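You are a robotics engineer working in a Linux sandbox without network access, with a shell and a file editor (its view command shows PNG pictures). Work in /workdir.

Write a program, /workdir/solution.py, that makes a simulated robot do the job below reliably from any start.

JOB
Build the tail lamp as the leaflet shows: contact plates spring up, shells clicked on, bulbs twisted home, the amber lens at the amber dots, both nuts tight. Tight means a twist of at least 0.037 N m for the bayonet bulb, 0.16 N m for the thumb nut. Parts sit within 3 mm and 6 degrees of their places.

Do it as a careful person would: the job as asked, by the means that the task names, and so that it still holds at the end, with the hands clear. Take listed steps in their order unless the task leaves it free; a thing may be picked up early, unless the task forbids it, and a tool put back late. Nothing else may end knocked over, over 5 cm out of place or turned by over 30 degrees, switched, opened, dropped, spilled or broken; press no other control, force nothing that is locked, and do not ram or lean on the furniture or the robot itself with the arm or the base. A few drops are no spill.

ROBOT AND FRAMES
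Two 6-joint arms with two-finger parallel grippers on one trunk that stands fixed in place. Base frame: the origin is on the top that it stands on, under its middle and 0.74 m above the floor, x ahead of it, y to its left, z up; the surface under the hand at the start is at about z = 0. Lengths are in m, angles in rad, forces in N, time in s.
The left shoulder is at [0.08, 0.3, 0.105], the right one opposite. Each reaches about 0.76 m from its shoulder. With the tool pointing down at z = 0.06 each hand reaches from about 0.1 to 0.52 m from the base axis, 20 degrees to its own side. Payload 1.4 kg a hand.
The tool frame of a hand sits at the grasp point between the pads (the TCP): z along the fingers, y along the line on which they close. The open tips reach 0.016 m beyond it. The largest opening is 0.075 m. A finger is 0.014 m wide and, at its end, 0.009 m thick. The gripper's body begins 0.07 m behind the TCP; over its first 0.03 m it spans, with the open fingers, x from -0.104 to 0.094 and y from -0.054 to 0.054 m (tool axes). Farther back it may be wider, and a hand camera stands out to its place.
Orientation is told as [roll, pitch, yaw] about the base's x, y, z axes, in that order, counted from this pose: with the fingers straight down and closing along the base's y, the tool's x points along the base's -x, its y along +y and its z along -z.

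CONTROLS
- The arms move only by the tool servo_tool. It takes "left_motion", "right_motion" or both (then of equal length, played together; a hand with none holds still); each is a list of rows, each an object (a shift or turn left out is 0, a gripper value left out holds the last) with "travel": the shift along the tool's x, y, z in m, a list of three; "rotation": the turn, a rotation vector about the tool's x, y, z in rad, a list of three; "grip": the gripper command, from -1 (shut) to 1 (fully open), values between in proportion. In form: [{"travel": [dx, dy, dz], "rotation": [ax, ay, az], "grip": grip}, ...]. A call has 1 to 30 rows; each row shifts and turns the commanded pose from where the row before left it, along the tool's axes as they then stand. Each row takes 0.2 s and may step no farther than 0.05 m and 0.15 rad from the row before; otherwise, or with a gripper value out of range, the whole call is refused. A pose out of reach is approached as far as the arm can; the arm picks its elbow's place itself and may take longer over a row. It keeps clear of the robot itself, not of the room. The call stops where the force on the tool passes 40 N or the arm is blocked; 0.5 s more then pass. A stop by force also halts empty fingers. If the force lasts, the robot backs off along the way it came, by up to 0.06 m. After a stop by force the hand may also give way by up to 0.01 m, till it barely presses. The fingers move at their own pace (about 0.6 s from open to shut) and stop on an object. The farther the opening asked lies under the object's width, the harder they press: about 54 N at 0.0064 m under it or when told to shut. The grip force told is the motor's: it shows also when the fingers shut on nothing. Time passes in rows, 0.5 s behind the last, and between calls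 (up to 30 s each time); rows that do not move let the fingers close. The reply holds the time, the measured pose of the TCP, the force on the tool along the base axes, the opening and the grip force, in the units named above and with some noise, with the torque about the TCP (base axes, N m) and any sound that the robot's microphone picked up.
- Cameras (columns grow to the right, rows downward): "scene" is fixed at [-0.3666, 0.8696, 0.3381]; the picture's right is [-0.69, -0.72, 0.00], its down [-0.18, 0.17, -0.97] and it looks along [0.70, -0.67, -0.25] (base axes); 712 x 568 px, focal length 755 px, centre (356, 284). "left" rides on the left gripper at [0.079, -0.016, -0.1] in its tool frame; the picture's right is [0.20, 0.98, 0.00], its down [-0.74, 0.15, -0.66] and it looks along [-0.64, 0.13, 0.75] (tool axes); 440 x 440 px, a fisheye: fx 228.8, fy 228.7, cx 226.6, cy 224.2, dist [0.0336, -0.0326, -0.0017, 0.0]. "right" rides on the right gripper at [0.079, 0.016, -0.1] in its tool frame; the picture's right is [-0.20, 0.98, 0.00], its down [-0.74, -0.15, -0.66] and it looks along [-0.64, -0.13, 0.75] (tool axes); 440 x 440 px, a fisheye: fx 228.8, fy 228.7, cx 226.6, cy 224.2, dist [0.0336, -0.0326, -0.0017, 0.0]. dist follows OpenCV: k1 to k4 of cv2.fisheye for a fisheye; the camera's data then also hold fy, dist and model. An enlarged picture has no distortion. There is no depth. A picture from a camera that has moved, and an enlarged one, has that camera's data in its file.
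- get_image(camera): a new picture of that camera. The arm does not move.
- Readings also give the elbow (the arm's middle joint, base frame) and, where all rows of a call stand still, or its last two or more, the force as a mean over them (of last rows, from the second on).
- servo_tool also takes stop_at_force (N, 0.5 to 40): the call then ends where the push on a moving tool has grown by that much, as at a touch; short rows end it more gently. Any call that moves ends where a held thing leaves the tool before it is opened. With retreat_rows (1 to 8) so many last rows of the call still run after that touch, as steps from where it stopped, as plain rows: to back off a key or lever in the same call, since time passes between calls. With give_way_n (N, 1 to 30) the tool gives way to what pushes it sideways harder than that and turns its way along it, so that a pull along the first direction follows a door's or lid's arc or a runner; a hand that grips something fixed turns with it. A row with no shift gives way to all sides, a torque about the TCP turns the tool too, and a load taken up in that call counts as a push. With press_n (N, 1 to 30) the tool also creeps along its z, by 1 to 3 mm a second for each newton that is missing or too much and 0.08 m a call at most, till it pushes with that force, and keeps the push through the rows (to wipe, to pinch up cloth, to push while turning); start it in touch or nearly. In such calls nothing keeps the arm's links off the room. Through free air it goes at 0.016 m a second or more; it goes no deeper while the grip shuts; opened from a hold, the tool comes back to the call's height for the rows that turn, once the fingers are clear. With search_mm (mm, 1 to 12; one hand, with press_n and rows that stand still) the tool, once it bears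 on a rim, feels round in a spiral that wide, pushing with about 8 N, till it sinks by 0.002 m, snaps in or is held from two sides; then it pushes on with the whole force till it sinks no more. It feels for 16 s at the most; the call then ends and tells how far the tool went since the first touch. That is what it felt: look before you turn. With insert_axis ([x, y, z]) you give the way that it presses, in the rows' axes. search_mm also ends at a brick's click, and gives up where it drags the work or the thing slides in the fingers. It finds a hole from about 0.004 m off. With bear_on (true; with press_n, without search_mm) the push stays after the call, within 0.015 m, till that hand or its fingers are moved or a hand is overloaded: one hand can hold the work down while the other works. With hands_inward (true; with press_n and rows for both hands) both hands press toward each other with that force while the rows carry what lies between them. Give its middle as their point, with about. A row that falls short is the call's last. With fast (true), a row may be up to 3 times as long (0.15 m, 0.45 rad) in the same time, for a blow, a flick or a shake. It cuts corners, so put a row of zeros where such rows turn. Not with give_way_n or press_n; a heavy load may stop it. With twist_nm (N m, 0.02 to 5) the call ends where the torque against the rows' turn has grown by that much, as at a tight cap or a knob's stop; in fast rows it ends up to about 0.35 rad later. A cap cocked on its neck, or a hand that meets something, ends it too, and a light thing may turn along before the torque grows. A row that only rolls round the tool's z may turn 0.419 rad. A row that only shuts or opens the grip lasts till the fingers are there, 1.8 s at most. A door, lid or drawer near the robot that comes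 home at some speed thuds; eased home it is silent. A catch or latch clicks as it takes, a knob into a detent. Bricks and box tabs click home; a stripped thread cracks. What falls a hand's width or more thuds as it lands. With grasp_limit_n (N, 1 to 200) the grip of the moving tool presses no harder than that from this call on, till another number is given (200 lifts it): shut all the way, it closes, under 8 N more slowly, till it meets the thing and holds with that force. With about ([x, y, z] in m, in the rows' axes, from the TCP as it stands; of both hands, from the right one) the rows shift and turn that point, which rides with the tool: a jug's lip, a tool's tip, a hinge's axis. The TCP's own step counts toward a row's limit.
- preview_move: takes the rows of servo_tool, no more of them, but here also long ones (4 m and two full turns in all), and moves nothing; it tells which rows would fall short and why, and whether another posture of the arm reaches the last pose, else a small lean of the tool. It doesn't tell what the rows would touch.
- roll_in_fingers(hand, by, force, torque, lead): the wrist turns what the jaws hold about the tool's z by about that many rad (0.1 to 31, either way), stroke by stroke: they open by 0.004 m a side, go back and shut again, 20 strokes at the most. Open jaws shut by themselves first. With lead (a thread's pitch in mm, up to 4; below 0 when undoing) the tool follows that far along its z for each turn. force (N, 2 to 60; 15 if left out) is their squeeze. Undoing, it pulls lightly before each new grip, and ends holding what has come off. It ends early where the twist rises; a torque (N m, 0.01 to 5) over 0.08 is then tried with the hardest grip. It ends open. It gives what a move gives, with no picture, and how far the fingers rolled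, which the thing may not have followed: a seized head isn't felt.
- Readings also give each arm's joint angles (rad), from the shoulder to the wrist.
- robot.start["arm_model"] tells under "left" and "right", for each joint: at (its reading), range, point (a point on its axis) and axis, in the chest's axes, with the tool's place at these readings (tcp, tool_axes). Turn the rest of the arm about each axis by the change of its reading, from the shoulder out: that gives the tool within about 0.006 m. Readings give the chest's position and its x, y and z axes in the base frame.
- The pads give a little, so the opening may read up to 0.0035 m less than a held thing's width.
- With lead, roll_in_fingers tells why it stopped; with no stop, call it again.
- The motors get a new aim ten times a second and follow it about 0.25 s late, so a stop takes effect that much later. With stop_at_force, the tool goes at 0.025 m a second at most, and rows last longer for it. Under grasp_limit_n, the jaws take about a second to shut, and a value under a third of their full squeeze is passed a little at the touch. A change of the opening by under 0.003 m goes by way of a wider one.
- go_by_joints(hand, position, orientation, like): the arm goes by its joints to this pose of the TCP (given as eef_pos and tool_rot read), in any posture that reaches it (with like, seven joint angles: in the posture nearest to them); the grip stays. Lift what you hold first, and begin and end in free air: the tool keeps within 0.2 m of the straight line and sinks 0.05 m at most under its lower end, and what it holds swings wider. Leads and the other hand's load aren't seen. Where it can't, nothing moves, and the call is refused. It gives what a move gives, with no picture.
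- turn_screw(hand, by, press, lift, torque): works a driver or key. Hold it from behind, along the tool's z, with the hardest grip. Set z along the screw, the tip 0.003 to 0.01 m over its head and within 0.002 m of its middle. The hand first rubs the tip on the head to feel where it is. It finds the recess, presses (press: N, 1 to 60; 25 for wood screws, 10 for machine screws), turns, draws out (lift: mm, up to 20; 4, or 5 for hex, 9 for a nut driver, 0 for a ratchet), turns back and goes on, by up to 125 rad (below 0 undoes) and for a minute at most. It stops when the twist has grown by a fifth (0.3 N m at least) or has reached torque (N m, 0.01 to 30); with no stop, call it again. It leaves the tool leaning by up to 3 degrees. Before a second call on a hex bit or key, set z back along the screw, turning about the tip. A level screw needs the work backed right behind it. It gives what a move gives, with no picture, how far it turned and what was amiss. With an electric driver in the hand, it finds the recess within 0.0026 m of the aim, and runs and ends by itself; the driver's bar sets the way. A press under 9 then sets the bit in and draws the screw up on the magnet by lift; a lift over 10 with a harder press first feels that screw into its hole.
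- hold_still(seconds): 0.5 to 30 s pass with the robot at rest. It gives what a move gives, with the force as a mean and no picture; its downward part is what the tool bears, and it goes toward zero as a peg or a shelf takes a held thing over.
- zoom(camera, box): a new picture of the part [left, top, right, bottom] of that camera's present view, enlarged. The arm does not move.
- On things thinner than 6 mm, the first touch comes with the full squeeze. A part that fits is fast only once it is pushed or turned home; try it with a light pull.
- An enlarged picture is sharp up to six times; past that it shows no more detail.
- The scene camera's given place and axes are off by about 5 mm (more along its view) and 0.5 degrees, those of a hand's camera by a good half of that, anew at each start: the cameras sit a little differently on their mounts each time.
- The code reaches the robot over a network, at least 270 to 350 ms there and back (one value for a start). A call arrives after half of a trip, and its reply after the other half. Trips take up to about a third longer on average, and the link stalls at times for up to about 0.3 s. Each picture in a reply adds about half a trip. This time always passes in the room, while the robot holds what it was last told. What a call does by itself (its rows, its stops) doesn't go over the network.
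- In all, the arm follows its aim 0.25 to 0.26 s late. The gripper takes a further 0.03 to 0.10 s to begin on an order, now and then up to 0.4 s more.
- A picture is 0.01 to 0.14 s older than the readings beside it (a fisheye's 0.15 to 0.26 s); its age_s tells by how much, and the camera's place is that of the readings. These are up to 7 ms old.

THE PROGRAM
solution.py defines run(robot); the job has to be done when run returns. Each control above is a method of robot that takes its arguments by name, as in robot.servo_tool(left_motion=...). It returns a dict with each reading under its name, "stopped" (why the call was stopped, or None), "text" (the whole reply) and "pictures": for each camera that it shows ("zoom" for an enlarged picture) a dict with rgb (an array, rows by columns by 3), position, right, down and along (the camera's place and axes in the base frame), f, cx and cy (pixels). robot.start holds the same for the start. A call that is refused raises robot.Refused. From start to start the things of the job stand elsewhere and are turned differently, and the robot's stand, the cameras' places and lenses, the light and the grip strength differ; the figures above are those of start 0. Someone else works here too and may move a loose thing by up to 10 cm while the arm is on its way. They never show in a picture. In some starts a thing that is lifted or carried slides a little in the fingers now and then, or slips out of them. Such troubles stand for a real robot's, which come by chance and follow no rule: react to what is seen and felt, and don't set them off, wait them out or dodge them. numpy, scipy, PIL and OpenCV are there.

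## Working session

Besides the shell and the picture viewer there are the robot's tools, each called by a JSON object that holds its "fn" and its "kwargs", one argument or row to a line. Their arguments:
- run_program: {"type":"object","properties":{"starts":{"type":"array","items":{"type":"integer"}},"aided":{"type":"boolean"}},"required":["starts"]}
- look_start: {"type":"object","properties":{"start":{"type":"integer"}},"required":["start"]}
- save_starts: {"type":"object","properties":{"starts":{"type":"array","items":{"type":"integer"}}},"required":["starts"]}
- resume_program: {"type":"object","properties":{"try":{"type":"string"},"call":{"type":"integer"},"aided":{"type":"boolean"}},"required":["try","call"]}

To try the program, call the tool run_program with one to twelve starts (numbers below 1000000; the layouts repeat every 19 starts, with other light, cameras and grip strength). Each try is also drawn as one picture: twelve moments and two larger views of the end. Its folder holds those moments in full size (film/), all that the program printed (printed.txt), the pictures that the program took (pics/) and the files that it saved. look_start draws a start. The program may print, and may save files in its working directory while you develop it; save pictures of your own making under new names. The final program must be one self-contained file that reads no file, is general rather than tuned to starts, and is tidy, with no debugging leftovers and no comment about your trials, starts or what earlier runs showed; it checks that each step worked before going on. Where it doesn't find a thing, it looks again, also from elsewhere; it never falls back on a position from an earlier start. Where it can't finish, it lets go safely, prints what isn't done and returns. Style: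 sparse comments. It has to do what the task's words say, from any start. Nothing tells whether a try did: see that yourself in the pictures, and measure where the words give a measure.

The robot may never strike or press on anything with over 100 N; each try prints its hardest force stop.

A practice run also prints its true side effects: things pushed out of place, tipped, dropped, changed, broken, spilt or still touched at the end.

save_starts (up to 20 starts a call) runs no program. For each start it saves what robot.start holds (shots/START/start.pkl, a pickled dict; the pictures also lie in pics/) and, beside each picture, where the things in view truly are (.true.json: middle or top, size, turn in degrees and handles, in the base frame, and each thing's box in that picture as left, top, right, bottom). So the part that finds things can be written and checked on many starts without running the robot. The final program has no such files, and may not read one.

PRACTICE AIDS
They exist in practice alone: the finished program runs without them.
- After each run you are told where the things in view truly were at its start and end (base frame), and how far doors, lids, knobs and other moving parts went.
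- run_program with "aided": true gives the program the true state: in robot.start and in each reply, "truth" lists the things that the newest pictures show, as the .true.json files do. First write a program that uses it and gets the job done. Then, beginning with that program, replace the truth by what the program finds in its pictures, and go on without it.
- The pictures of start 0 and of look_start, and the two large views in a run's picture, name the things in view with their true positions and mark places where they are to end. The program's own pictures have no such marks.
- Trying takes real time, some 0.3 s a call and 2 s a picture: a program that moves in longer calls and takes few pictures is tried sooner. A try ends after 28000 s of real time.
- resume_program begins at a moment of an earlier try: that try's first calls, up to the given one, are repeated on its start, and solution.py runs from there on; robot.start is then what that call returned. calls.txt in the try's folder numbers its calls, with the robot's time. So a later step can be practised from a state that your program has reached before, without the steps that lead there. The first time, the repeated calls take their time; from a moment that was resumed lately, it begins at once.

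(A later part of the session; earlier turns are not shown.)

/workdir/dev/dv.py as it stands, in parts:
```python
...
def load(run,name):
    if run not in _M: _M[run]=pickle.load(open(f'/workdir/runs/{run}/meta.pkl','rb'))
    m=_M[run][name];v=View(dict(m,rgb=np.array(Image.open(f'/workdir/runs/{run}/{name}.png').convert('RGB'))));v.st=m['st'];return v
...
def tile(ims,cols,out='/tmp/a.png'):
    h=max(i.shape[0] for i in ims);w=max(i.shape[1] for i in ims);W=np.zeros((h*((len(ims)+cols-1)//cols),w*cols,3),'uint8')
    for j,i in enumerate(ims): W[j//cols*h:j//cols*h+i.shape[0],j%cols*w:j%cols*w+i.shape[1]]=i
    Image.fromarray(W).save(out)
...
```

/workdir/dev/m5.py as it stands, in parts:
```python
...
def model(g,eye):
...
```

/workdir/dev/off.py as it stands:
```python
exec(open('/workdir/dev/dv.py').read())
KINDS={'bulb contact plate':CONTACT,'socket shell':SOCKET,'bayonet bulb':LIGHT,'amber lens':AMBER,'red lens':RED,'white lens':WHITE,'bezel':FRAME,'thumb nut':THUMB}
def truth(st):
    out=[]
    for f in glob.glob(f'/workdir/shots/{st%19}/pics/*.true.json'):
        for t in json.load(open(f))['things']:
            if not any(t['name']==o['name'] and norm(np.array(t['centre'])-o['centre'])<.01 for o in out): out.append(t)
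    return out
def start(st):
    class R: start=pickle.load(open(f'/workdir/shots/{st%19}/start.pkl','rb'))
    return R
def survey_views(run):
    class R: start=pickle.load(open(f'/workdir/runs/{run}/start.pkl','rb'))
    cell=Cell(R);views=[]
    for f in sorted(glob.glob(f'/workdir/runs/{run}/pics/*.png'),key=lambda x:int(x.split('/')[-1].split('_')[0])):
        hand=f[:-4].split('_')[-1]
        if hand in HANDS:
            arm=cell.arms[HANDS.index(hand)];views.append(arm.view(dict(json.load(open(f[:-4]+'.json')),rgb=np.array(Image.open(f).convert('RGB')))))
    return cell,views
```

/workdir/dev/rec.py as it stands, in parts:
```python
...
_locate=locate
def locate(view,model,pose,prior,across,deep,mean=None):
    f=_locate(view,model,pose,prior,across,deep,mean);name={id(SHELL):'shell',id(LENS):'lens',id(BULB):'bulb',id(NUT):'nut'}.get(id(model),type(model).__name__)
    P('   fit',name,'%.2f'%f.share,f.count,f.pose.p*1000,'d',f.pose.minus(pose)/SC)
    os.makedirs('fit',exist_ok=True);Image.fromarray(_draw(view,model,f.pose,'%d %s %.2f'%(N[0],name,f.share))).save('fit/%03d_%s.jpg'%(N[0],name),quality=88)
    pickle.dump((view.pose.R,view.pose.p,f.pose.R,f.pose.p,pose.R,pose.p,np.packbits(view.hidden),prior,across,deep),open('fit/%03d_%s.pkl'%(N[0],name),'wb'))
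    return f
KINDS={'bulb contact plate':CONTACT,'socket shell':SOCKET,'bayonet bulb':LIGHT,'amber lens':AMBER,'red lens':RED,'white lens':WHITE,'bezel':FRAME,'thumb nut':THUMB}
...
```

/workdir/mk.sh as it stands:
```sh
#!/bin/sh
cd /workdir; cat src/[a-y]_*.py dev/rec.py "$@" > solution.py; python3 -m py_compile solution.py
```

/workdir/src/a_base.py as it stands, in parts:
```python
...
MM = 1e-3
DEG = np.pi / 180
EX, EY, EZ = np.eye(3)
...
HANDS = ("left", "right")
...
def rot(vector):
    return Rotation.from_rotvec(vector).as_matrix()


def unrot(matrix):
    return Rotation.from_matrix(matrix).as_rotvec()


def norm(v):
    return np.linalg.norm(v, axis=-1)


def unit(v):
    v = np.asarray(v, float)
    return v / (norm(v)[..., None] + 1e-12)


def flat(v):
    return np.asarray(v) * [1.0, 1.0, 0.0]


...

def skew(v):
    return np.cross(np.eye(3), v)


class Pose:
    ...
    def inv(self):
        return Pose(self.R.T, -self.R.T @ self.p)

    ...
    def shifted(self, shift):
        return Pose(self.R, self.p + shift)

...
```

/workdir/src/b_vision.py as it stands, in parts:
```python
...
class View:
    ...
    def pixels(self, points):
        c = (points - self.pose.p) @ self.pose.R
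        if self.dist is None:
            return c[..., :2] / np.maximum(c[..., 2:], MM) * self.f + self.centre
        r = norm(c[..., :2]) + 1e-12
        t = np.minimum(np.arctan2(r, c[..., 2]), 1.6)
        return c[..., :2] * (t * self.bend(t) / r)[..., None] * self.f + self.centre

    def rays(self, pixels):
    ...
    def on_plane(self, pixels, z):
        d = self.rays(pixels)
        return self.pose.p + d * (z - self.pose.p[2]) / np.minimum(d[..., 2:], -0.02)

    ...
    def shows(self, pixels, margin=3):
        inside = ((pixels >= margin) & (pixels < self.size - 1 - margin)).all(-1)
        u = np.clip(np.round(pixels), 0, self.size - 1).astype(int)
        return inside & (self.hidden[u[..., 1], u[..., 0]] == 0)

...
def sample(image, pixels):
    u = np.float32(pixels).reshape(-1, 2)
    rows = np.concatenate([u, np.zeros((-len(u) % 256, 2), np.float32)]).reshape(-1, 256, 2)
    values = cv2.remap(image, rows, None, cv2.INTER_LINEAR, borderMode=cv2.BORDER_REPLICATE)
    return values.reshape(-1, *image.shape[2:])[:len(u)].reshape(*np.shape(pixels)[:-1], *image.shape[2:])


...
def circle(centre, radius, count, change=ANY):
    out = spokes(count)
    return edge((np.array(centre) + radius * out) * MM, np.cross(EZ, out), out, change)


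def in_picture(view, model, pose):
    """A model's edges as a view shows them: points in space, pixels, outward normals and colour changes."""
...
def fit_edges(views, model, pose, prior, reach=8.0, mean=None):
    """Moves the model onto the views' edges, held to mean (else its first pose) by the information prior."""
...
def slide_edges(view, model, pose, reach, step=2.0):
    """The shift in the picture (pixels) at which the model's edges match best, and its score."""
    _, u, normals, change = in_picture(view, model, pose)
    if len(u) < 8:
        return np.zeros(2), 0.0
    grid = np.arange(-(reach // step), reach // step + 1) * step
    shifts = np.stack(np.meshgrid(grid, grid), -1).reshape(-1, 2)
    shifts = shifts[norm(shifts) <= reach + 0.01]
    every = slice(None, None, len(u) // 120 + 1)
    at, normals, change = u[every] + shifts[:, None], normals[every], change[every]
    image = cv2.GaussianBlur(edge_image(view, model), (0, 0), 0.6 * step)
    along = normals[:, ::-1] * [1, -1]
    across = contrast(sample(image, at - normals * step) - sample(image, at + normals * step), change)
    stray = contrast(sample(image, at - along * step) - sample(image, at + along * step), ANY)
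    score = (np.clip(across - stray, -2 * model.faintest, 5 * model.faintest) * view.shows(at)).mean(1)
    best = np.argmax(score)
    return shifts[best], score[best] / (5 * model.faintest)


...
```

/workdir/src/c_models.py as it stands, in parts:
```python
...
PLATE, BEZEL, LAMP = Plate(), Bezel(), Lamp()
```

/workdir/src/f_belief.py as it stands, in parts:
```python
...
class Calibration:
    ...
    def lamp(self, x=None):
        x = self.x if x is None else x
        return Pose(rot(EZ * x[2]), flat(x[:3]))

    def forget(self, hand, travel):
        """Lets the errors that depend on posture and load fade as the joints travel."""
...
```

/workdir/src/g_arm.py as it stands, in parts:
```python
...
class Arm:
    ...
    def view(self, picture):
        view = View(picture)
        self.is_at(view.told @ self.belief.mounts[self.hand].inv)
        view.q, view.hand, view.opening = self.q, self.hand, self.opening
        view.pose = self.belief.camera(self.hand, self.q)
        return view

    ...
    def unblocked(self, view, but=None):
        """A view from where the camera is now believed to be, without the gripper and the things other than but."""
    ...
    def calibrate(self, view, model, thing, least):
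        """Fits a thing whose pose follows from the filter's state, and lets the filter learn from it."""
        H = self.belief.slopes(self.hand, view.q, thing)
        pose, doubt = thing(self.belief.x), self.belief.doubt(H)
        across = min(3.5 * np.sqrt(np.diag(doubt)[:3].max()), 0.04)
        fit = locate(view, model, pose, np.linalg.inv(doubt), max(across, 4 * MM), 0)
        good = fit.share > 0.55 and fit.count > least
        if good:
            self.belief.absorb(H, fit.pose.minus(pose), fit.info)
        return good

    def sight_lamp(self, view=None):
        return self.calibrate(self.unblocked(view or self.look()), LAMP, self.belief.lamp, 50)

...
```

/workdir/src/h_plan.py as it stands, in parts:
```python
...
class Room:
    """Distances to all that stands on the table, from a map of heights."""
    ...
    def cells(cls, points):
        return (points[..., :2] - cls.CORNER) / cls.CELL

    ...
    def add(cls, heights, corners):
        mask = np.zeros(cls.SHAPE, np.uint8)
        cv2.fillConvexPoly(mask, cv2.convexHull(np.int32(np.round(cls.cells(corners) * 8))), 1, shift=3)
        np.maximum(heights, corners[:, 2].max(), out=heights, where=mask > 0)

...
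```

```bash
cd /workdir && python3 - <<'EOF'
s=open('src/b_vision.py').read()
a=s.index('def locate(');b=s.index('\n\n\n',a) if '\n\n\n' in s[a:] else len(s)
new='''def locate(view, model, pose, prior, across, deep=0.0, turn=0.0):
    """Searches for the model across and along the line of sight and round its own axis, then fits it."""
    middle = pose(model.middle)
    sight, scale = middle - view.pose.p, view.scale(middle)
    step = max(2.0, across * scale / 16, model.radius * scale / 40)
    slack = 1.5 * step / (model.radius * scale)
    tries = []
    for depth, spin in itertools.product(steps(deep, slack * norm(sight)), steps(turn, slack)):
        turned = pose @ Pose(rot(EZ * spin))
        shift, score = slide_edges(view, model, turned.shifted(unit(sight) * depth), across * scale, step)
        ray = view.rays(view.pixels(middle) + shift)
        tries.append((score, turned.shifted(ray * (norm(sight) + depth) - sight)))
    starts = [pose] + [start for _, start in sorted(tries, key=lambda t: -t[0])[:2]]
    fits = [fit_edges([view], model, start, prior, 2.5 * step, pose) for start in starts]
    most = max(fit.count / (fit.share + 1e-9) for fit in fits)
    return max(fits, key=lambda fit: fit.share * most + fit.count)'''
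s=s[:a]+new+s[b:]
s=s.replace('''    grid = np.arange(-(reach // step), reach // step + 1) * step
''','''    grid = steps(reach, step)
''')
open('src/b_vision.py','w').write(s)
s=open('src/a_base.py').read()
s=s.replace('''def skew(v):
    return np.cross(np.eye(3), v)
''','''def steps(reach, step):
    return np.arange(-(reach // step), reach // step + 1) * step
''')
open('src/a_base.py','w').write(s)
s=open('src/g_arm.py').read()
s=s.replace('''        across = min(3.5 * np.sqrt(np.diag(doubt)[:3].max()), 0.04)
        fit = locate(view, model, pose, np.linalg.inv(doubt), max(across, 4 * MM), 0)
''','''        sigma = np.sqrt(np.diag(doubt))
        fit = locate(view, model, pose, np.linalg.inv(doubt), np.clip(3.5 * sigma[:3].max(), 4 * MM, 0.07),
                     2 * sigma[2], min(2.5 * sigma[5], 10 * DEG))
''')
open('src/g_arm.py','w').write(s)
s=open('dev/rec.py').read()
s=s.replace("def locate(view,model,pose,prior,across,deep,mean=None):\n    f=_locate(view,model,pose,prior,across,deep,mean)","def locate(view,model,pose,prior,across,deep=0.,turn=0.):\n    f=_locate(view,model,pose,prior,across,deep,turn)")
open('dev/rec.py','w').write(s)
EOF
grep -n skew src/*.py
cat > dev/s0.py <<'EOF'
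GROUND=np.dstack([Room.CORNER+np.dstack(np.meshgrid(*map(np.arange,Room.SHAPE[::-1])))*Room.CELL,np.zeros(Room.SHAPE)])
TINT=np.array([[1/3,1/3,1/3],[-1,0,1],[-.5,1,-.5]])
def table_colour(views):
    g=GROUND[::4,::4].reshape(-1,3);g=g[(abs(g[:,0]-.3)<.2)&(abs(g[:,1])<.5)];out=[]
    for v in views:
        u=v.pixels(g);out.append(sample(v.log,u[v.shows(u)&(norm(g-v.pose.p)<.45)]))
    return np.median(np.vstack(out)@TINT.T,0)
def tints(v,table): return np.moveaxis(v.log@TINT.T-table,-1,0)
def from_above(v,image,z,every=2):
    g=GROUND[::every,::every]+EZ*z;u=v.pixels(g)
    return sample(np.float32(image),u)*(v.shows(u)&(norm(g-v.pose.p)<.55))
def match(evidence,half,rim=.015,every=2):
    cell=Room.CELL*every;t=steps(np.hypot(*half)+rim,cell);xy=np.dstack(np.meshgrid(t,t));best=[]
    for yaw in np.arange(-90,90,4)*DEG:
        d=(np.abs(xy@rot(EZ*yaw)[:2,:2])-half).max(-1);k=np.float32((d<0)*1.-((d>0)&(d<rim)))
        s=cv2.filter2D(np.float32(evidence),-1,k,borderType=cv2.BORDER_CONSTANT);i=np.unravel_index(s.argmax(),s.shape)
        best.append((s[i]/(d<0).sum(),yaw,i))
    s,yaw,i=max(best);return s,Pose(rot(EZ*yaw),GROUND[::every,::every][i])
def acquire(cell,views,verbose=False):
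    arms={a.hand:a for a in cell.arms};B=cell.belief
    table={h:table_colour([arms[h].unblocked(v) for v in views if v.hand==h]) for h in HANDS}
    def jig(v):
        l,b,g=tints(v,table[v.hand]);return from_above(arms[v.hand].unblocked(v),np.where(b>.65,1,np.where(l<-.8,.3,-1)),.008)
    ev=[jig(v) for v in views];order=np.argsort([-(e>.5).sum() for e in ev])
    s,pose,v=max(((*match(ev[i],(.052,.165)),views[i]) for i in order[:4]),key=lambda t:t[0])
    l,b,g=tints(v,table[v.hand]);dots=[sample(np.float32(b),v.pixels(pose(np.array([(x,y*k,16) for x in np.arange(-26,27,2) for y in np.arange(96,120,2)])*MM))).min() for k in (1,-1)]
    B.x[:3]=*pose.p[:2],unrot(pose.R)[2]+np.pi*np.argmin(dots)
    seen=lambda w:len(in_picture(arms[w.hand].unblocked(w),LAMP,B.lamp())[0])/norm(w.pose.p-B.lamp().p)
    res=[]
    for w in sorted(views,key=lambda w:-seen(w)-1e4*(w is v)):
        if seen(w)>300: B.forget(w.hand,np.ones(6));res.append(w.hand[0]+str(int(arms[w.hand].sight_lamp(w))))
    for h in HANDS: B.forget(h,np.ones(6))
    if verbose: print(round(s,2),np.round(dots,1),B.x[:3]/[MM,MM,DEG],*res)
    return table
EOF
cat > dev/m22.py <<'EOF'
exec(open('/workdir/dev/off.py').read());exec(open('/workdir/dev/s0.py').read())
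import time
for st in range(19,29):
    t=time.time();cell,views=survey_views(f'019_start{st}');table=acquire(cell,views,True)
    pickle.dump((cell.belief.x,cell.belief.P,table),open(f'/tmp/cal{st}.pkl','wb'))
print(time.time()-t)
EOF
python3 dev/m22.py
```

```text
0.46 [-1.1  0.1] [361.24 112.86   2.18] l1 l1 l1 r1 r1 l1 l1 l1 l1 l1 l1 l1 r1
0.41 [-1.1  0.2] [353.24 156.22   1.79] l1 l1 l1 l1 r1 r1 l1 l1 l1 l1 l1 l1
0.33 [0.1 0.1] [ 372.41 -302.05  180.12] r1 r1 r1 r1 r1 r1 r1 r1 l1 r1 r1 r1
0.47 [-1.2  0.1] [260.65 145.37  -0.5 ] l1 l1 l1 l1 l1 l1 r1 r1 l1 l1 l1 l1
0.37 [-1.2  0.2] [321.99 244.94  -1.64] l1 l1 l1 l1 l1 l1 l1 l1 r1 l1 r1 l1 l1
0.41 [-0.3  0.1] [360.07 102.96   0.94] l1 l1 l1 r1 r1 l1 l1 l1 l1 l1 l1 l1
0.47 [-1.3  0.2] [312.32 203.02  -0.12] l1 l1 l1 l1 l1 l1 r1 r1 l1 l1 l1 l1
0.42 [0.1 0.2] [ 324.01 -242.53    0.84] r1 r1 r1 r1 r1 r1 r1 l1 r1 r1 r1 l1 r1
0.32 [0.1 0.1] [364.06  -0.11 179.53] l1 r1 l1 l1 l1 r1 r1 l1 l1 r1 r1 r1
0.37 [-0.3 -0. ] [ 364.46 -108.47   -1.72] r1 r1 r1 l1 l1 r1 r1 r1 l1 r1 r1 r1 l1
7.745598554611206
```

```bash
cd /workdir && cat > dev/m23.py <<'EOF'
exec(open('/workdir/dev/off.py').read());exec(open('/workdir/dev/s0.py').read())
def prep(st):
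    cell,views=survey_views(f'019_start{st}');cell.belief.x,cell.belief.P,table=pickle.load(open(f'/tmp/cal{st}.pkl','rb'));arms={a.hand:a for a in cell.arms}
    return cell,[arms[v.hand].unblocked(v) for v in views],table
if __name__=='__main__':
  ims=[]
  for st,i in ((19,3),(21,19),(23,4),(26,22),(28,13),(20,18)):
    cell,views,table=prep(st);v=views[i];l,b,g=tints(v,table[v.hand])
    im=np.uint8(np.clip(np.dstack([128-b*200,128+g*900,128+l*120]),0,255))*(v.hidden==0)[...,None]
    raw=np.uint8(v.rgb)
    for t in truth(st):
        u=v.pixels(np.array(t['centre']))
        if abs(u).max()<2000: cv2.circle(raw,tuple(np.int32(u).tolist()),2,(255,0,255),-1)
    ims+=[raw[:330],im[:330]]
  tile(ims,4)
EOF
python3 dev/m23.py
```

```text
(no output)
```

View /tmp/a.png

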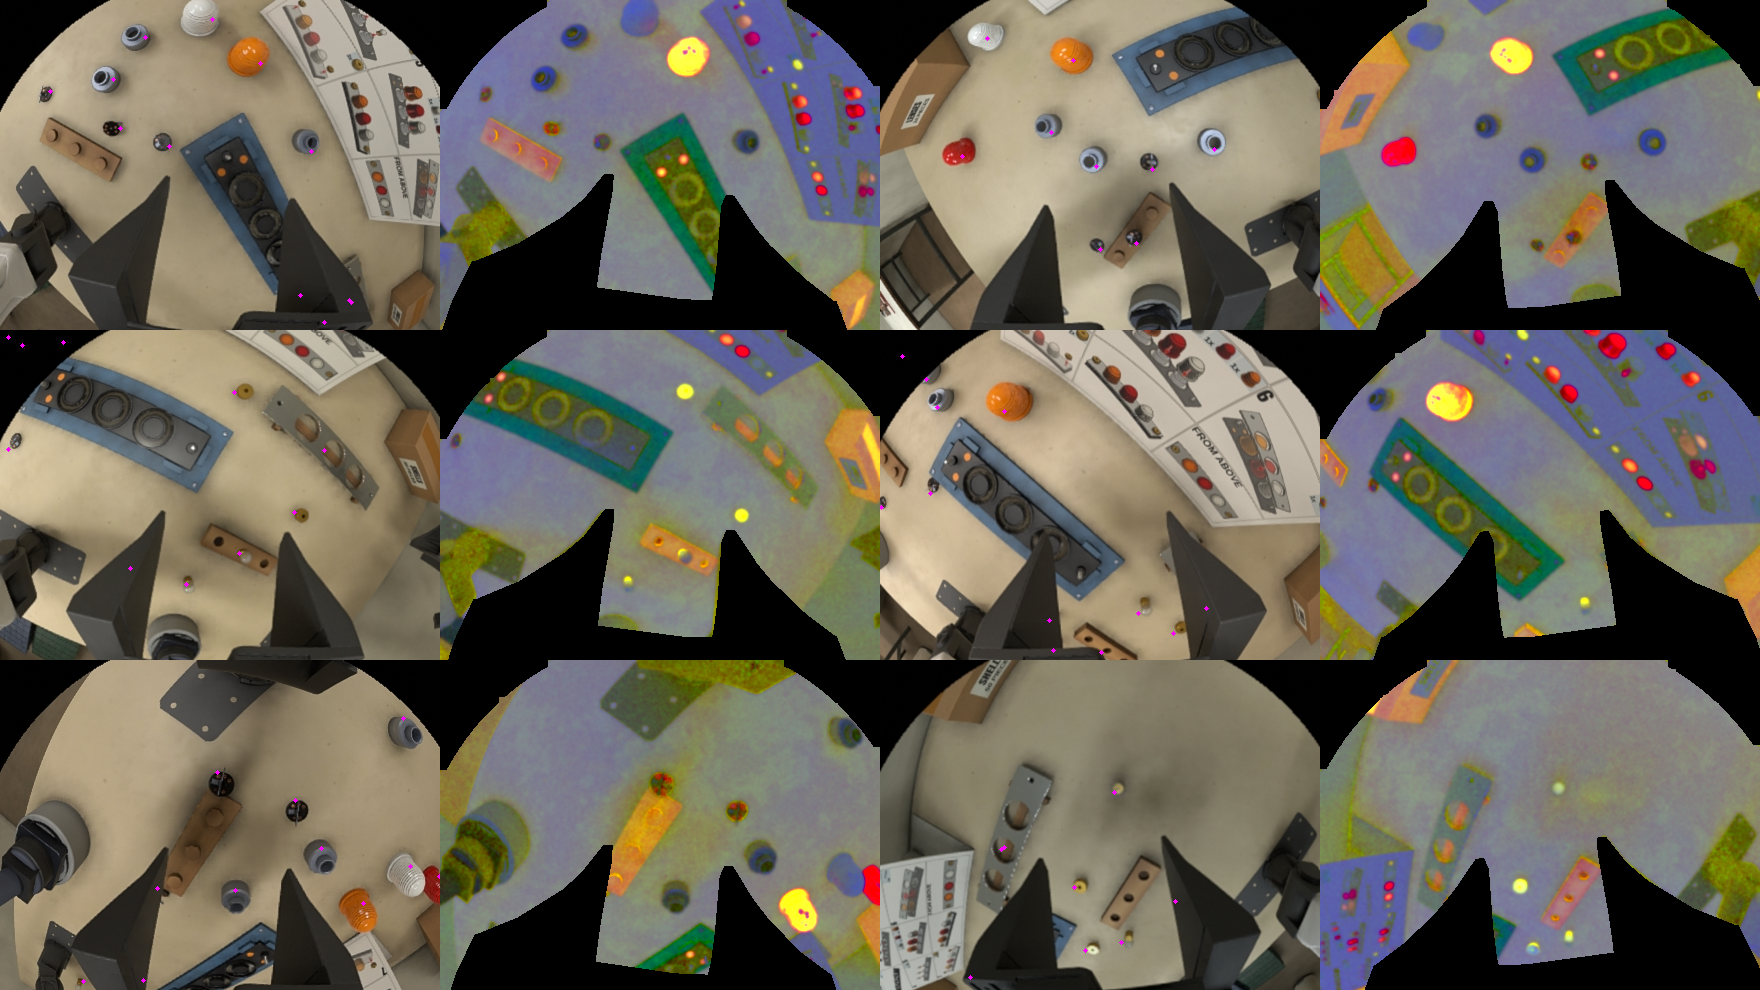

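```bash
cd /workdir && cat > dev/m24.py <<'EOF'
exec(open('/workdir/dev/m23.py').read().split("if __name__")[0])
S={}
for st in range(19,29):
    cell,views,table=prep(st);tr=truth(st)
    for v in views:
        T=np.dstack(tints(v,table[v.hand]))
        for t in tr:
            if t['name'] not in KINDS or t['name']=='bezel': continue
            c=np.array(t['centre']);u=v.pixels(c);k=v.scale(c)
            if norm(c-v.pose.p)>.45 or not v.shows(u+np.array([[0,0],[15,0],[-15,0],[0,15],[0,-15]])).all(): continue
            r=int((t['size'][0]/2+.012)*k);x,y=np.int32(u);p=T[max(y-r,0):y+r+1,max(x-r,0):x+r+1].reshape(-1,3)
            n=int(.6*np.pi*(min(t['size'][0],.015 if 'bayo' in t['name'] else 1)/2*k)**2)+1
            key={'bulb contact plate':p[:,0],'socket shell':-p[:,1],'white lens':-p[:,1],'amber lens':p[:,1],'red lens':p[:,2]}.get(t['name'],-p[:,2])
            S.setdefault(t['name'],[]).append(np.median(p[np.argsort(key)[:n]],0))
for k,a in S.items(): print(k,len(a),*[np.percentile(np.array(a)[:,i],[3,15,50,85,97]) for i in range(3)])
EOF
python3 dev/m24.py
```

```text
bulb contact plate 207 [-1.43 -1.25 -0.99 -0.73 -0.51] [-0.15 -0.06  0.03  0.11  0.16] [-0.07 -0.06 -0.05 -0.04 -0.03]
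amber lens 62 [-0.77 -0.68 -0.57 -0.5  -0.46] [-1.77 -1.69 -1.6  -1.49 -1.45] [0.21 0.24 0.29 0.34 0.38]
red lens 39 [-1.01 -0.97 -0.89 -0.81 -0.73] [-1.44 -1.35 -1.31 -1.24 -1.17] [-0.66 -0.65 -0.63 -0.6  -0.57]
socket shell 209 [-0.59 -0.48 -0.3   0.    0.24] [0.31 0.35 0.37 0.39 0.44] [-0.07 -0.07 -0.07 -0.06 -0.05]
thumb nut 144 [-0.85 -0.71 -0.37  0.15  0.39] [-0.83 -0.8  -0.67 -0.53 -0.07] [0.09 0.2  0.22 0.24 0.25]
white lens 50 [0.07 0.19 0.28 0.35 0.37] [0.18 0.2  0.21 0.22 0.23] [-0.04 -0.04 -0.03 -0.03 -0.03]
bayonet bulb 172 [-0.84 -0.71 -0.52 -0.    0.25] [-0.83 -0.73 -0.52 -0.32 -0.12] [0.06 0.09 0.15 0.2  0.23]
```

```bash
cd /workdir && cat > dev/s1.py <<'EOF'
def disc(n): return cv2.getStructuringElement(cv2.MORPH_ELLIPSE,(int(n)|1,)*2)
def shades(v,table):
    light,blue,green=tints(v,table)
    soft=cv2.GaussianBlur(np.dstack([blue,green]),(0,0),1.2);sb,sg=soft[...,0],soft[...,1]
    amber=(blue<-1.1)&(green>0);red=green<-.3
    return dict(amber=amber,red=red,brass=(green>.09)&(blue<-.22)&~amber,white=(sb>.12)&(sb<.29)&(light>-.25),slate=(blue>.27)&(blue<.6)&(green<0)&(light>-1.0),
      dark=(light<-.75)&(blue>-.35),wood=(sb<-.2)&(abs(sg)<.09),table=(sb>-.15)&(sb<.09)&(abs(sg)<.05)&(light>-.75),jig=blue>.6,grey=(sb>.07)&(sb<.3)&(light<.1)&(light>-.9))
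SIZES=dict(amber=(35,80,30),red=(35,80,30),white=(35,80,30),slate=(22,52,20),dark=(13,36,5),brass=(7,32,9))
def blobs(v,S):
    out=[]
    for name,(lo,hi,z) in SIZES.items():
        m=cv2.morphologyEx(np.uint8(S[name]&(v.hidden==0)),cv2.MORPH_CLOSE,disc(3 if name!='dark' else 5))
        m=cv2.morphologyEx(m,cv2.MORPH_OPEN,disc(3))
        n,lab,st,c=cv2.connectedComponentsWithStats(m)
        for (x,y,w,h,a),u in zip(st[1:],c[1:]):
            p=v.on_plane(u,z*MM);k=v.scale(p);d=2*np.sqrt(a/np.pi)/k/MM
            if lo<d<hi and max(w,h)/k/MM<1.4*hi and norm(p-v.pose.p)<.5 and v.shows(np.array([[x-2,y-2],[x+w+2,y-2],[x-2,y+h+2],[x+w+2,y+h+2]])).all(): out.append((name,p,d))
    return out
EOF
cat > dev/m25.py <<'EOF'
exec(open('/workdir/dev/m23.py').read().split("if __name__")[0]);exec(open('/workdir/dev/s1.py').read())
CL={'bulb contact plate':'dark','socket shell':'slate','bayonet bulb':'brass','amber lens':'amber','red lens':'red','white lens':'white','thumb nut':'brass'}
ims=[]
for st in range(19,29):
    cell,views,table=prep(st);tr=[t for t in truth(st) if t['name'] in CL];G={};B=[]
    for v in views:
        S=shades(v,table[v.hand]);B+=blobs(v,S);w=1
        for k in('table','wood','grey'): G[k]=G.get(k,0)+from_above(v,S[k],.017 if k=='grey' else 0)
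        G['seen']=G.get('seen',0)+from_above(v,S['red']*0+1,0)
    bare=G['table']>.3*G['seen'];big=cv2.morphologyEx(np.uint8(~bare),cv2.MORPH_OPEN,disc(.075/.006))>0
    C=[]
    for name,p,d in B:
        for c in C:
            if c[0]==name and norm(np.median(c[1],0)-p)<.022: c[1].append(p);c[2].append(d);break
        else: C.append([name,[p],[d]])
    rep=[];hit=set();fp=[]
    for name,ps,ds in C:
        p=np.median(ps,0);j,i=np.clip(np.int32(Room.cells(p)/2+.5),0,[159,319]);frac=len(ps)/max(G['seen'][i,j],1)
        m=[k for k,t in enumerate(tr) if CL[t['name']]==name and norm(flat(p-t['centre']))<.03]
        if m: hit.add(m[0]);rep.append((round(frac,2),len(ps),tr[m[0]]['name'][:9],bool(big[i,j]),int(norm(flat(p-tr[m[0]]['centre']))/MM)))
        elif not big[i,j] and frac>.15: fp.append((name,round(frac,2),len(ps),np.int32(p[:2]/MM).tolist()))
    s,bz=match((G['grey']-G['table']*.5)/np.maximum(G['seen'],2)*~big,(.029,.138));bt=[t for t in truth(st) if t['name']=='bezel'][0]
    print(st,'miss',[t['name'] for k,t in enumerate(tr) if k not in hit],'weak',[r for r in sorted(rep) if r[0]<.35 or r[3] or r[4]>20],'FP',fp,'bezel',round(s,2),np.int32((bz.p-bt['centre'])[:2]/MM),int(unrot(bz.R)[2]/DEG-bt['yaw']-90))
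    ims.append(np.uint8(255*np.dstack([G['wood']/np.maximum(G['seen'],1)*.7+big*.3,bare*.7,G['grey']/np.maximum(G['seen'],1)]).clip(0,1))[::-1])
tile(ims,10)
EOF
python3 dev/m25.py | sed 's/np.float32//g;s/np.float64//g'
```

```text
19 miss [] weak [((0.33), 2, 'white len', False, 23), ((0.5), 2, 'red lens', False, 25)] FP [('dark', (0.33), 4, [264, 419]), ('dark', (0.33), 3, [332, 453]), ('dark', (0.43), 3, [486, 193]), ('dark', (0.5), 4, [486, -123]), ('dark', (0.17), 1, [470, -316]), ('dark', (0.4), 2, [494, -263]), ('slate', (0.33), 1, [-50, 17]), ('slate', (0.25), 1, [-20, 42]), ('dark', (0.22), 2, [268, -123]), ('dark', (0.33), 1, [608, 500]), ('white', (0.33), 2, [9, 26]), ('slate', (0.33), 1, [-17, 9]), ('slate', (0.25), 1, [-9, -96]), ('dark', (0.17), 2, [283, 432]), ('dark', (0.29), 2, [490, -188]), ('slate', (0.17), 1, [24, -2]), ('dark', (0.2), 1, [499, -350]), ('dark', (0.33), 1, [494, -591])] bezel 0.59 [15 13] 0
20 miss [] weak [((0.17), 2, 'thumb nut', False, 26), ((0.25), 1, 'bayonet b', False, 29), ((0.4), 2, 'red lens', False, 23), ((0.6), 3, 'white len', False, 24), ((0.67), 6, 'socket sh', False, 23), ((0.9), 9, 'bulb cont', False, 22)] FP [('dark', (0.33), 3, [473, -13]), ('dark', (0.33), 3, [461, -87]), ('dark', (0.5), 4, [463, -150]), ('dark', (0.25), 3, [262, 412]), ('dark', (0.42), 5, [325, 362]), ('brass', (0.33), 1, [650, 220]), ('dark', (0.29), 2, [490, -62]), ('slate', (0.33), 1, [-93, -19]), ('slate', (0.25), 1, [-58, 7]), ('slate', (0.2), 1, [-27, 34]), ('dark', (0.29), 2, [28, -37]), ('dark', (0.33), 1, [632, 542]), ('dark', (0.25), 2, [310, 570]), ('slate', (0.2), 1, [-17, -104]), ('white', (0.22), 2, [471, 19]), ('dark', (0.2), 2, [263, -169]), ('white', (0.17), 1, [12, 20]), ('slate', (0.2), 1, [-42, -18]), ('dark', (0.25), 1, [455, -258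])] bezel 0.38 [-2  2] 1
21 miss [] weak [((0.11), 1, 'red lens', False, 27), ((0.11), 1, 'white len', False, 10), ((0.11), 1, 'white len', False, 25)] FP [('dark', (0.5), 2, [487, -606]), ('dark', (0.33), 1, [638, 186]), ('dark', (0.33), 3, [387, 4]), ('slate', (0.2), 1, [-6, -41]), ('slate', (0.29), 2, [28, -5]), ('white', (0.25), 1, [596, 222]), ('dark', (0.17), 2, [291, -27]), ('dark', (0.25), 1, [502, -604]), ('brass', (0.33), 1, [671, -204]), ('dark', (0.2), 1, [595, 107]), ('dark', (0.33), 1, [489, -669]), ('dark', (0.5), 1, [483, -731]), ('dark', (0.33), 1, [-76, -579]), ('dark', (0.33), 1, [456, -756])] bezel 0.46 [  61 1186] 24
22 miss [] weak [((0.33), 2, 'bayonet b', False, 6)] FP [('dark', (0.45), 5, [306, 399]), ('dark', (0.5), 5, [385, -168]), ('dark', (0.36), 4, [386, -99]), ('brass', (0.33), 1, [693, -414]), ('dark', (0.62), 5, [256, 531]), ('brass', (0.17), 2, [345, 310]), ('slate', (0.33), 1, [-52, 14]), ('dark', (0.25), 2, [392, -42]), ('dark', (0.33), 1, [610, 204]), ('dark', (0.2), 1, [612, 362]), ('dark', (0.25), 1, [537, 517]), ('slate', (0.22), 2, [240, 319]), ('dark', (0.3), 3, [284, 443]), ('white', (0.4), 2, [2, 19]), ('slate', (0.25), 1, [-14, -97]), ('slate', (0.2), 1, [-24, 32]), ('slate', (0.2), 1, [13, -9]), ('slate', (0.25), 1, [-49, -21]), ('dark', (0.33), 1, [621, -559])] bezel 0.51 [ 0 -7] -2
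23 miss [] weak [((0.9), 9, 'bulb cont', False, 21), ((1.0), 2, 'red lens', False, 22)] FP [('dark', (0.4), 2, [150, 656]), ('dark', (0.44), 4, [434, -127]), ('dark', (0.33), 3, [448, -63]), ('dark', (0.5), 4, [296, 572]), ('dark', (0.3), 3, [417, 376]), ('dark', (0.18), 2, [212, 16]), ('slate', (0.25), 1, [-42, 24]), ('slate', (0.25), 1, [-14, 47]), ('white', (0.29), 2, [430, 29]), ('dark', (0.2), 2, [442, -41]), ('dark', (0.33), 2, [123, 659]), ('white', (0.4), 2, [10, 25]), ('slate', (0.25), 1, [-15, 11]), ('slate', (0.25), 1, [-10, -99]), ('dark', (0.25), 1, [559, -389]), ('dark', (0.22), 2, [446, 5]), ('slate', (0.2), 1, [20, -3]), ('dark', (0.33), 1, [688, -441]), ('dark', (0.5), 1, [649, -479])] bezel 0.5 [  3 -13] 0
24 miss [] weak [((0.1), 1, 'thumb nut', False, 25)] FP [('dark', (0.75), 9, [330, 302]), ('dark', (0.58), 7, [374, 374]), ('dark', (0.2), 1, [480, 498]), ('white', (0.5), 3, [465, -52]), ('dark', (0.5), 3, [483, -63]), ('dark', (0.43), 3, [476, -134]), ('dark', (0.5), 2, [474, -296]), ('dark', (0.4), 2, [471, 472]), ('dark', (0.5), 2, [597, 127]), ('brass', (0.5), 1, [651, 172]), ('slate', (0.33), 1, [-53, 16]), ('dark', (0.2), 2, [262, -178]), ('dark', (0.22), 2, [262, -130]), ('dark', (0.29), 2, [480, -167]), ('dark', (0.33), 1, [597, 163]), ('slate', (0.25), 1, [-9, -104]), ('dark', (0.29), 2, [478, -198]), ('slate', (0.25), 1, [-15, 29]), ('slate', (0.25), 1, [-34, -21]), ('slate', (0.25), 1, [476, -266])] bezel 0.43 [-2  0] -1
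25 miss [] weak [((0.33), 2, 'red lens', False, 6)] FP [('white', (0.5), 2, [553, -315]), ('dark', (0.38), 3, [383, -45]), ('dark', (0.5), 4, [399, -108]), ('dark', (0.44), 4, [414, -171]), ('slate', (0.23), 3, [282, 370]), ('dark', (0.25), 2, [342, 429]), ('slate', (0.5), 2, [17, 4]), ('slate', (0.5), 2, [-17, 42]), ('dark', (0.2), 1, [30, -33]), ('dark', (0.3), 3, [343, 536]), ('slate', (0.2), 1, [28, -27]), ('slate', (0.25), 1, [-12, -95]), ('slate', (0.17), 1, [85, -240]), ('dark', (0.17), 1, [214, -149])] bezel 0.46 [ -62 -446] -102
26 miss [] weak [((0.1), 1, 'socket sh', False, 29), ((0.54), 7, 'socket sh', False, 21)] FP [('red', (0.3), 3, [379, 187]), ('dark', (0.2), 2, [229, -594]), ('dark', (0.4), 2, [407, -682]), ('dark', (0.46), 6, [281, 177]), ('dark', (0.27), 3, [387, 47]), ('slate', (0.17), 1, [32, -21]), ('dark', (0.29), 2, [436, -589]), ('dark', (0.5), 2, [450, -490]), ('brass', (0.33), 1, [609, -133]), ('brass', (0.33), 1, [591, -198]), ('dark', (0.4), 2, [429, -651]), ('dark', (0.33), 2, [453, -557]), ('slate', (0.2), 1, [1, 103]), ('dark', (0.2), 1, [12, -38])] bezel 0.46 [23  7] 0
27 miss [] weak [((0.29), 2, 'red lens', False, 2)] FP [('dark', (0.29), 4, [343, 248]), ('dark', (0.25), 3, [356, 362]), ('dark', (0.22), 2, [459, -157]), ('slate', (0.2), 1, [-46, 16]), ('slate', (0.17), 1, [-18, 42]), ('white', (0.29), 2, [6, 6]), ('slate', (0.17), 1, [-22, -5]), ('slate', (0.2), 1, [-18, -121]), ('dark', (0.2), 2, [230, 123]), ('slate', (0.2), 1, [-49, -14]), ('slate', (0.17), 1, [480, -290]), ('dark', (0.17), 1, [489, -301]), ('dark', (0.2), 1, [496, -393]), ('dark', (0.2), 2, [462, -366])] bezel 0.5 [ 0 -1] 0
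28 miss [] weak [] FP [('dark', (0.25), 1, [487, -514]), ('dark', (0.33), 1, [658, 375]), ('dark', (0.44), 4, [226, 378]), ('dark', (0.44), 4, [238, 75]), ('slate', (0.33), 2, [23, 0]), ('slate', (0.5), 2, [-23, 27]), ('slate', (0.17), 1, [-3, 45]), ('dark', (0.25), 3, [272, 185]), ('dark', (0.33), 3, [246, 392]), ('slate', (0.2), 1, [-41, -65]), ('dark', (0.17), 2, [258, 56]), ('dark', (0.27), 3, [446, -339]), ('dark', (0.29), 2, [466, -446]), ('brass', (0.89), 8, [199, -292]), ('white', (0.17), 1, [15, 11]), ('slate', (0.2), 1, [-44, -17]), ('dark', (0.33), 4, [410, -342]), ('dark', (0.17), 1, [476, -470]), ('dark', (0.36), 4, [426, -398]), ('dark', (0.17), 1, [5, -41]), ('dark', (0.23), 3, [405, -316])] bezel 0.55 [ -3 -14] -1
```

View /tmp/a.png

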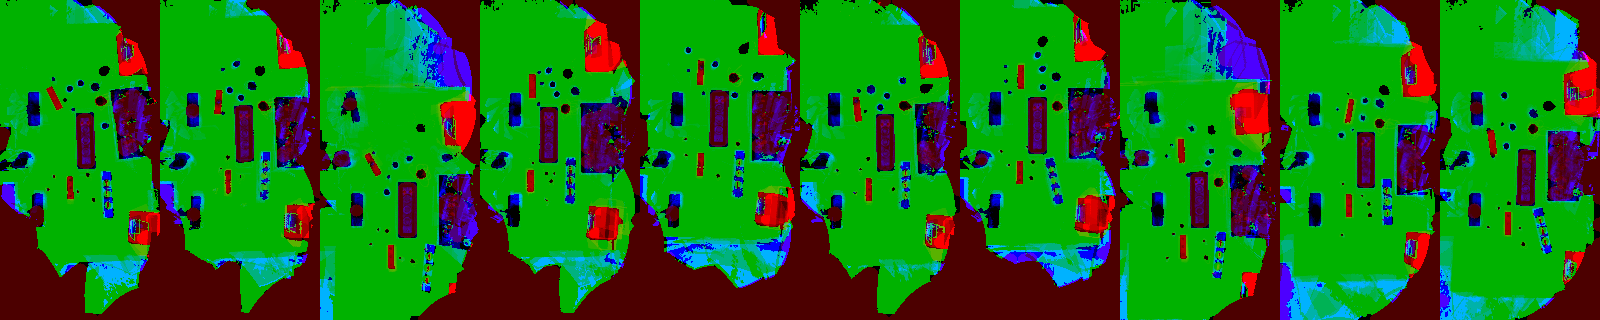

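```bash
cd /workdir
sed -n 1,16p dev/x1.py | cut -c1-220; grep -h "Fingers" runs/009*/log.txt | cut -c1-150; grep -n "would meet\|out of reach" -r runs/*/log.txt runs/*/printed.txt | head -5 | cut -c1-420
```

```text
START=12
def off(arm,y,tag):
    d=(arm.tool@arm.grasp);s=arm.cell.seat(arm.held.kind,y);P('>>',tag,'off',(d.p-s.p)*1000,'tilt',d.z[:2]/DEG,'grasp',arm.grasp.p*1000)
def put(cell,thing,y,deep=3):
    kind=thing.kind;room=cell.room(thing);rise=(kind.entry-kind.rest)*MM
    move=min((best_move(a,room,thing,spun(cell.seat(kind,y),24),rise+.005) for a in cell.arms),key=lambda m:m.cost);arm=move.arm
    P('move',kind.name,move.cost,arm.hand,move.opening,unrot(move.grasp.pose.R@TOOL_DOWN)/DEG)
    for a in cell.arms:
        if a is not arm and abs(a.q[0])<1: cell.park(a)
    take(thing,move)
    arm.travel(above(arm,move.goal@arm.grasp.inv,kind.entry*MM+.012))
    for h in (rise+.008,rise+.002):
        arm.sight_lamp();sight_held(arm);off(arm,y,'look')
        arm.settle(align(arm,cell.seat(kind,y),h),(1.5 if h>rise+.005 else .6)*MM)
    arm.sight_lamp();sight_held(arm);off(arm,y,'last')
    arm.settle(align(arm,cell.seat(kind,y),h),.6*MM);checkpoint(cell,'over_%s_%d'%(kind.name.split()[-1],y))
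0    fit Fingers 0.88 99 [399.5 293.3 131.8] d [-0.3 -3.4  1.7 -0.   0.  -0. ]
0    fit Fingers 0.99 111 [ 402.2 -296.6  126.5] d [ 2.9 -0.  -4.6 -0.   0.1  0.1]
runs/004_start8/log.txt:9:go 15.3 left [0.1837, 0.296, 0.0771] [-0.009, 0.031, -0.007] [2.1, 0.6, 1.3] [-0.03, 0.04, -0.04] 0.075 ["left hand out of reach, approached as far as the arm can: row 2 (row 2: the arm would meet the robot's body; short by 0.029 m and 0.0 rad)"]
runs/004_start8/log.txt:26:go 47.8 left [0.3853, 0.0437, 0.1157] [-0.003, -0.064, -0.667] [-6.7, 5.4, -2.4] [-0.07, 0.0, -0.06] 0.075 ['left hand out of reach, approached as far as the arm can: row 2 (row 2: joint 4 at its end (1 is at the shoulder); short by 0.009 m and 0.052 rad)']
```

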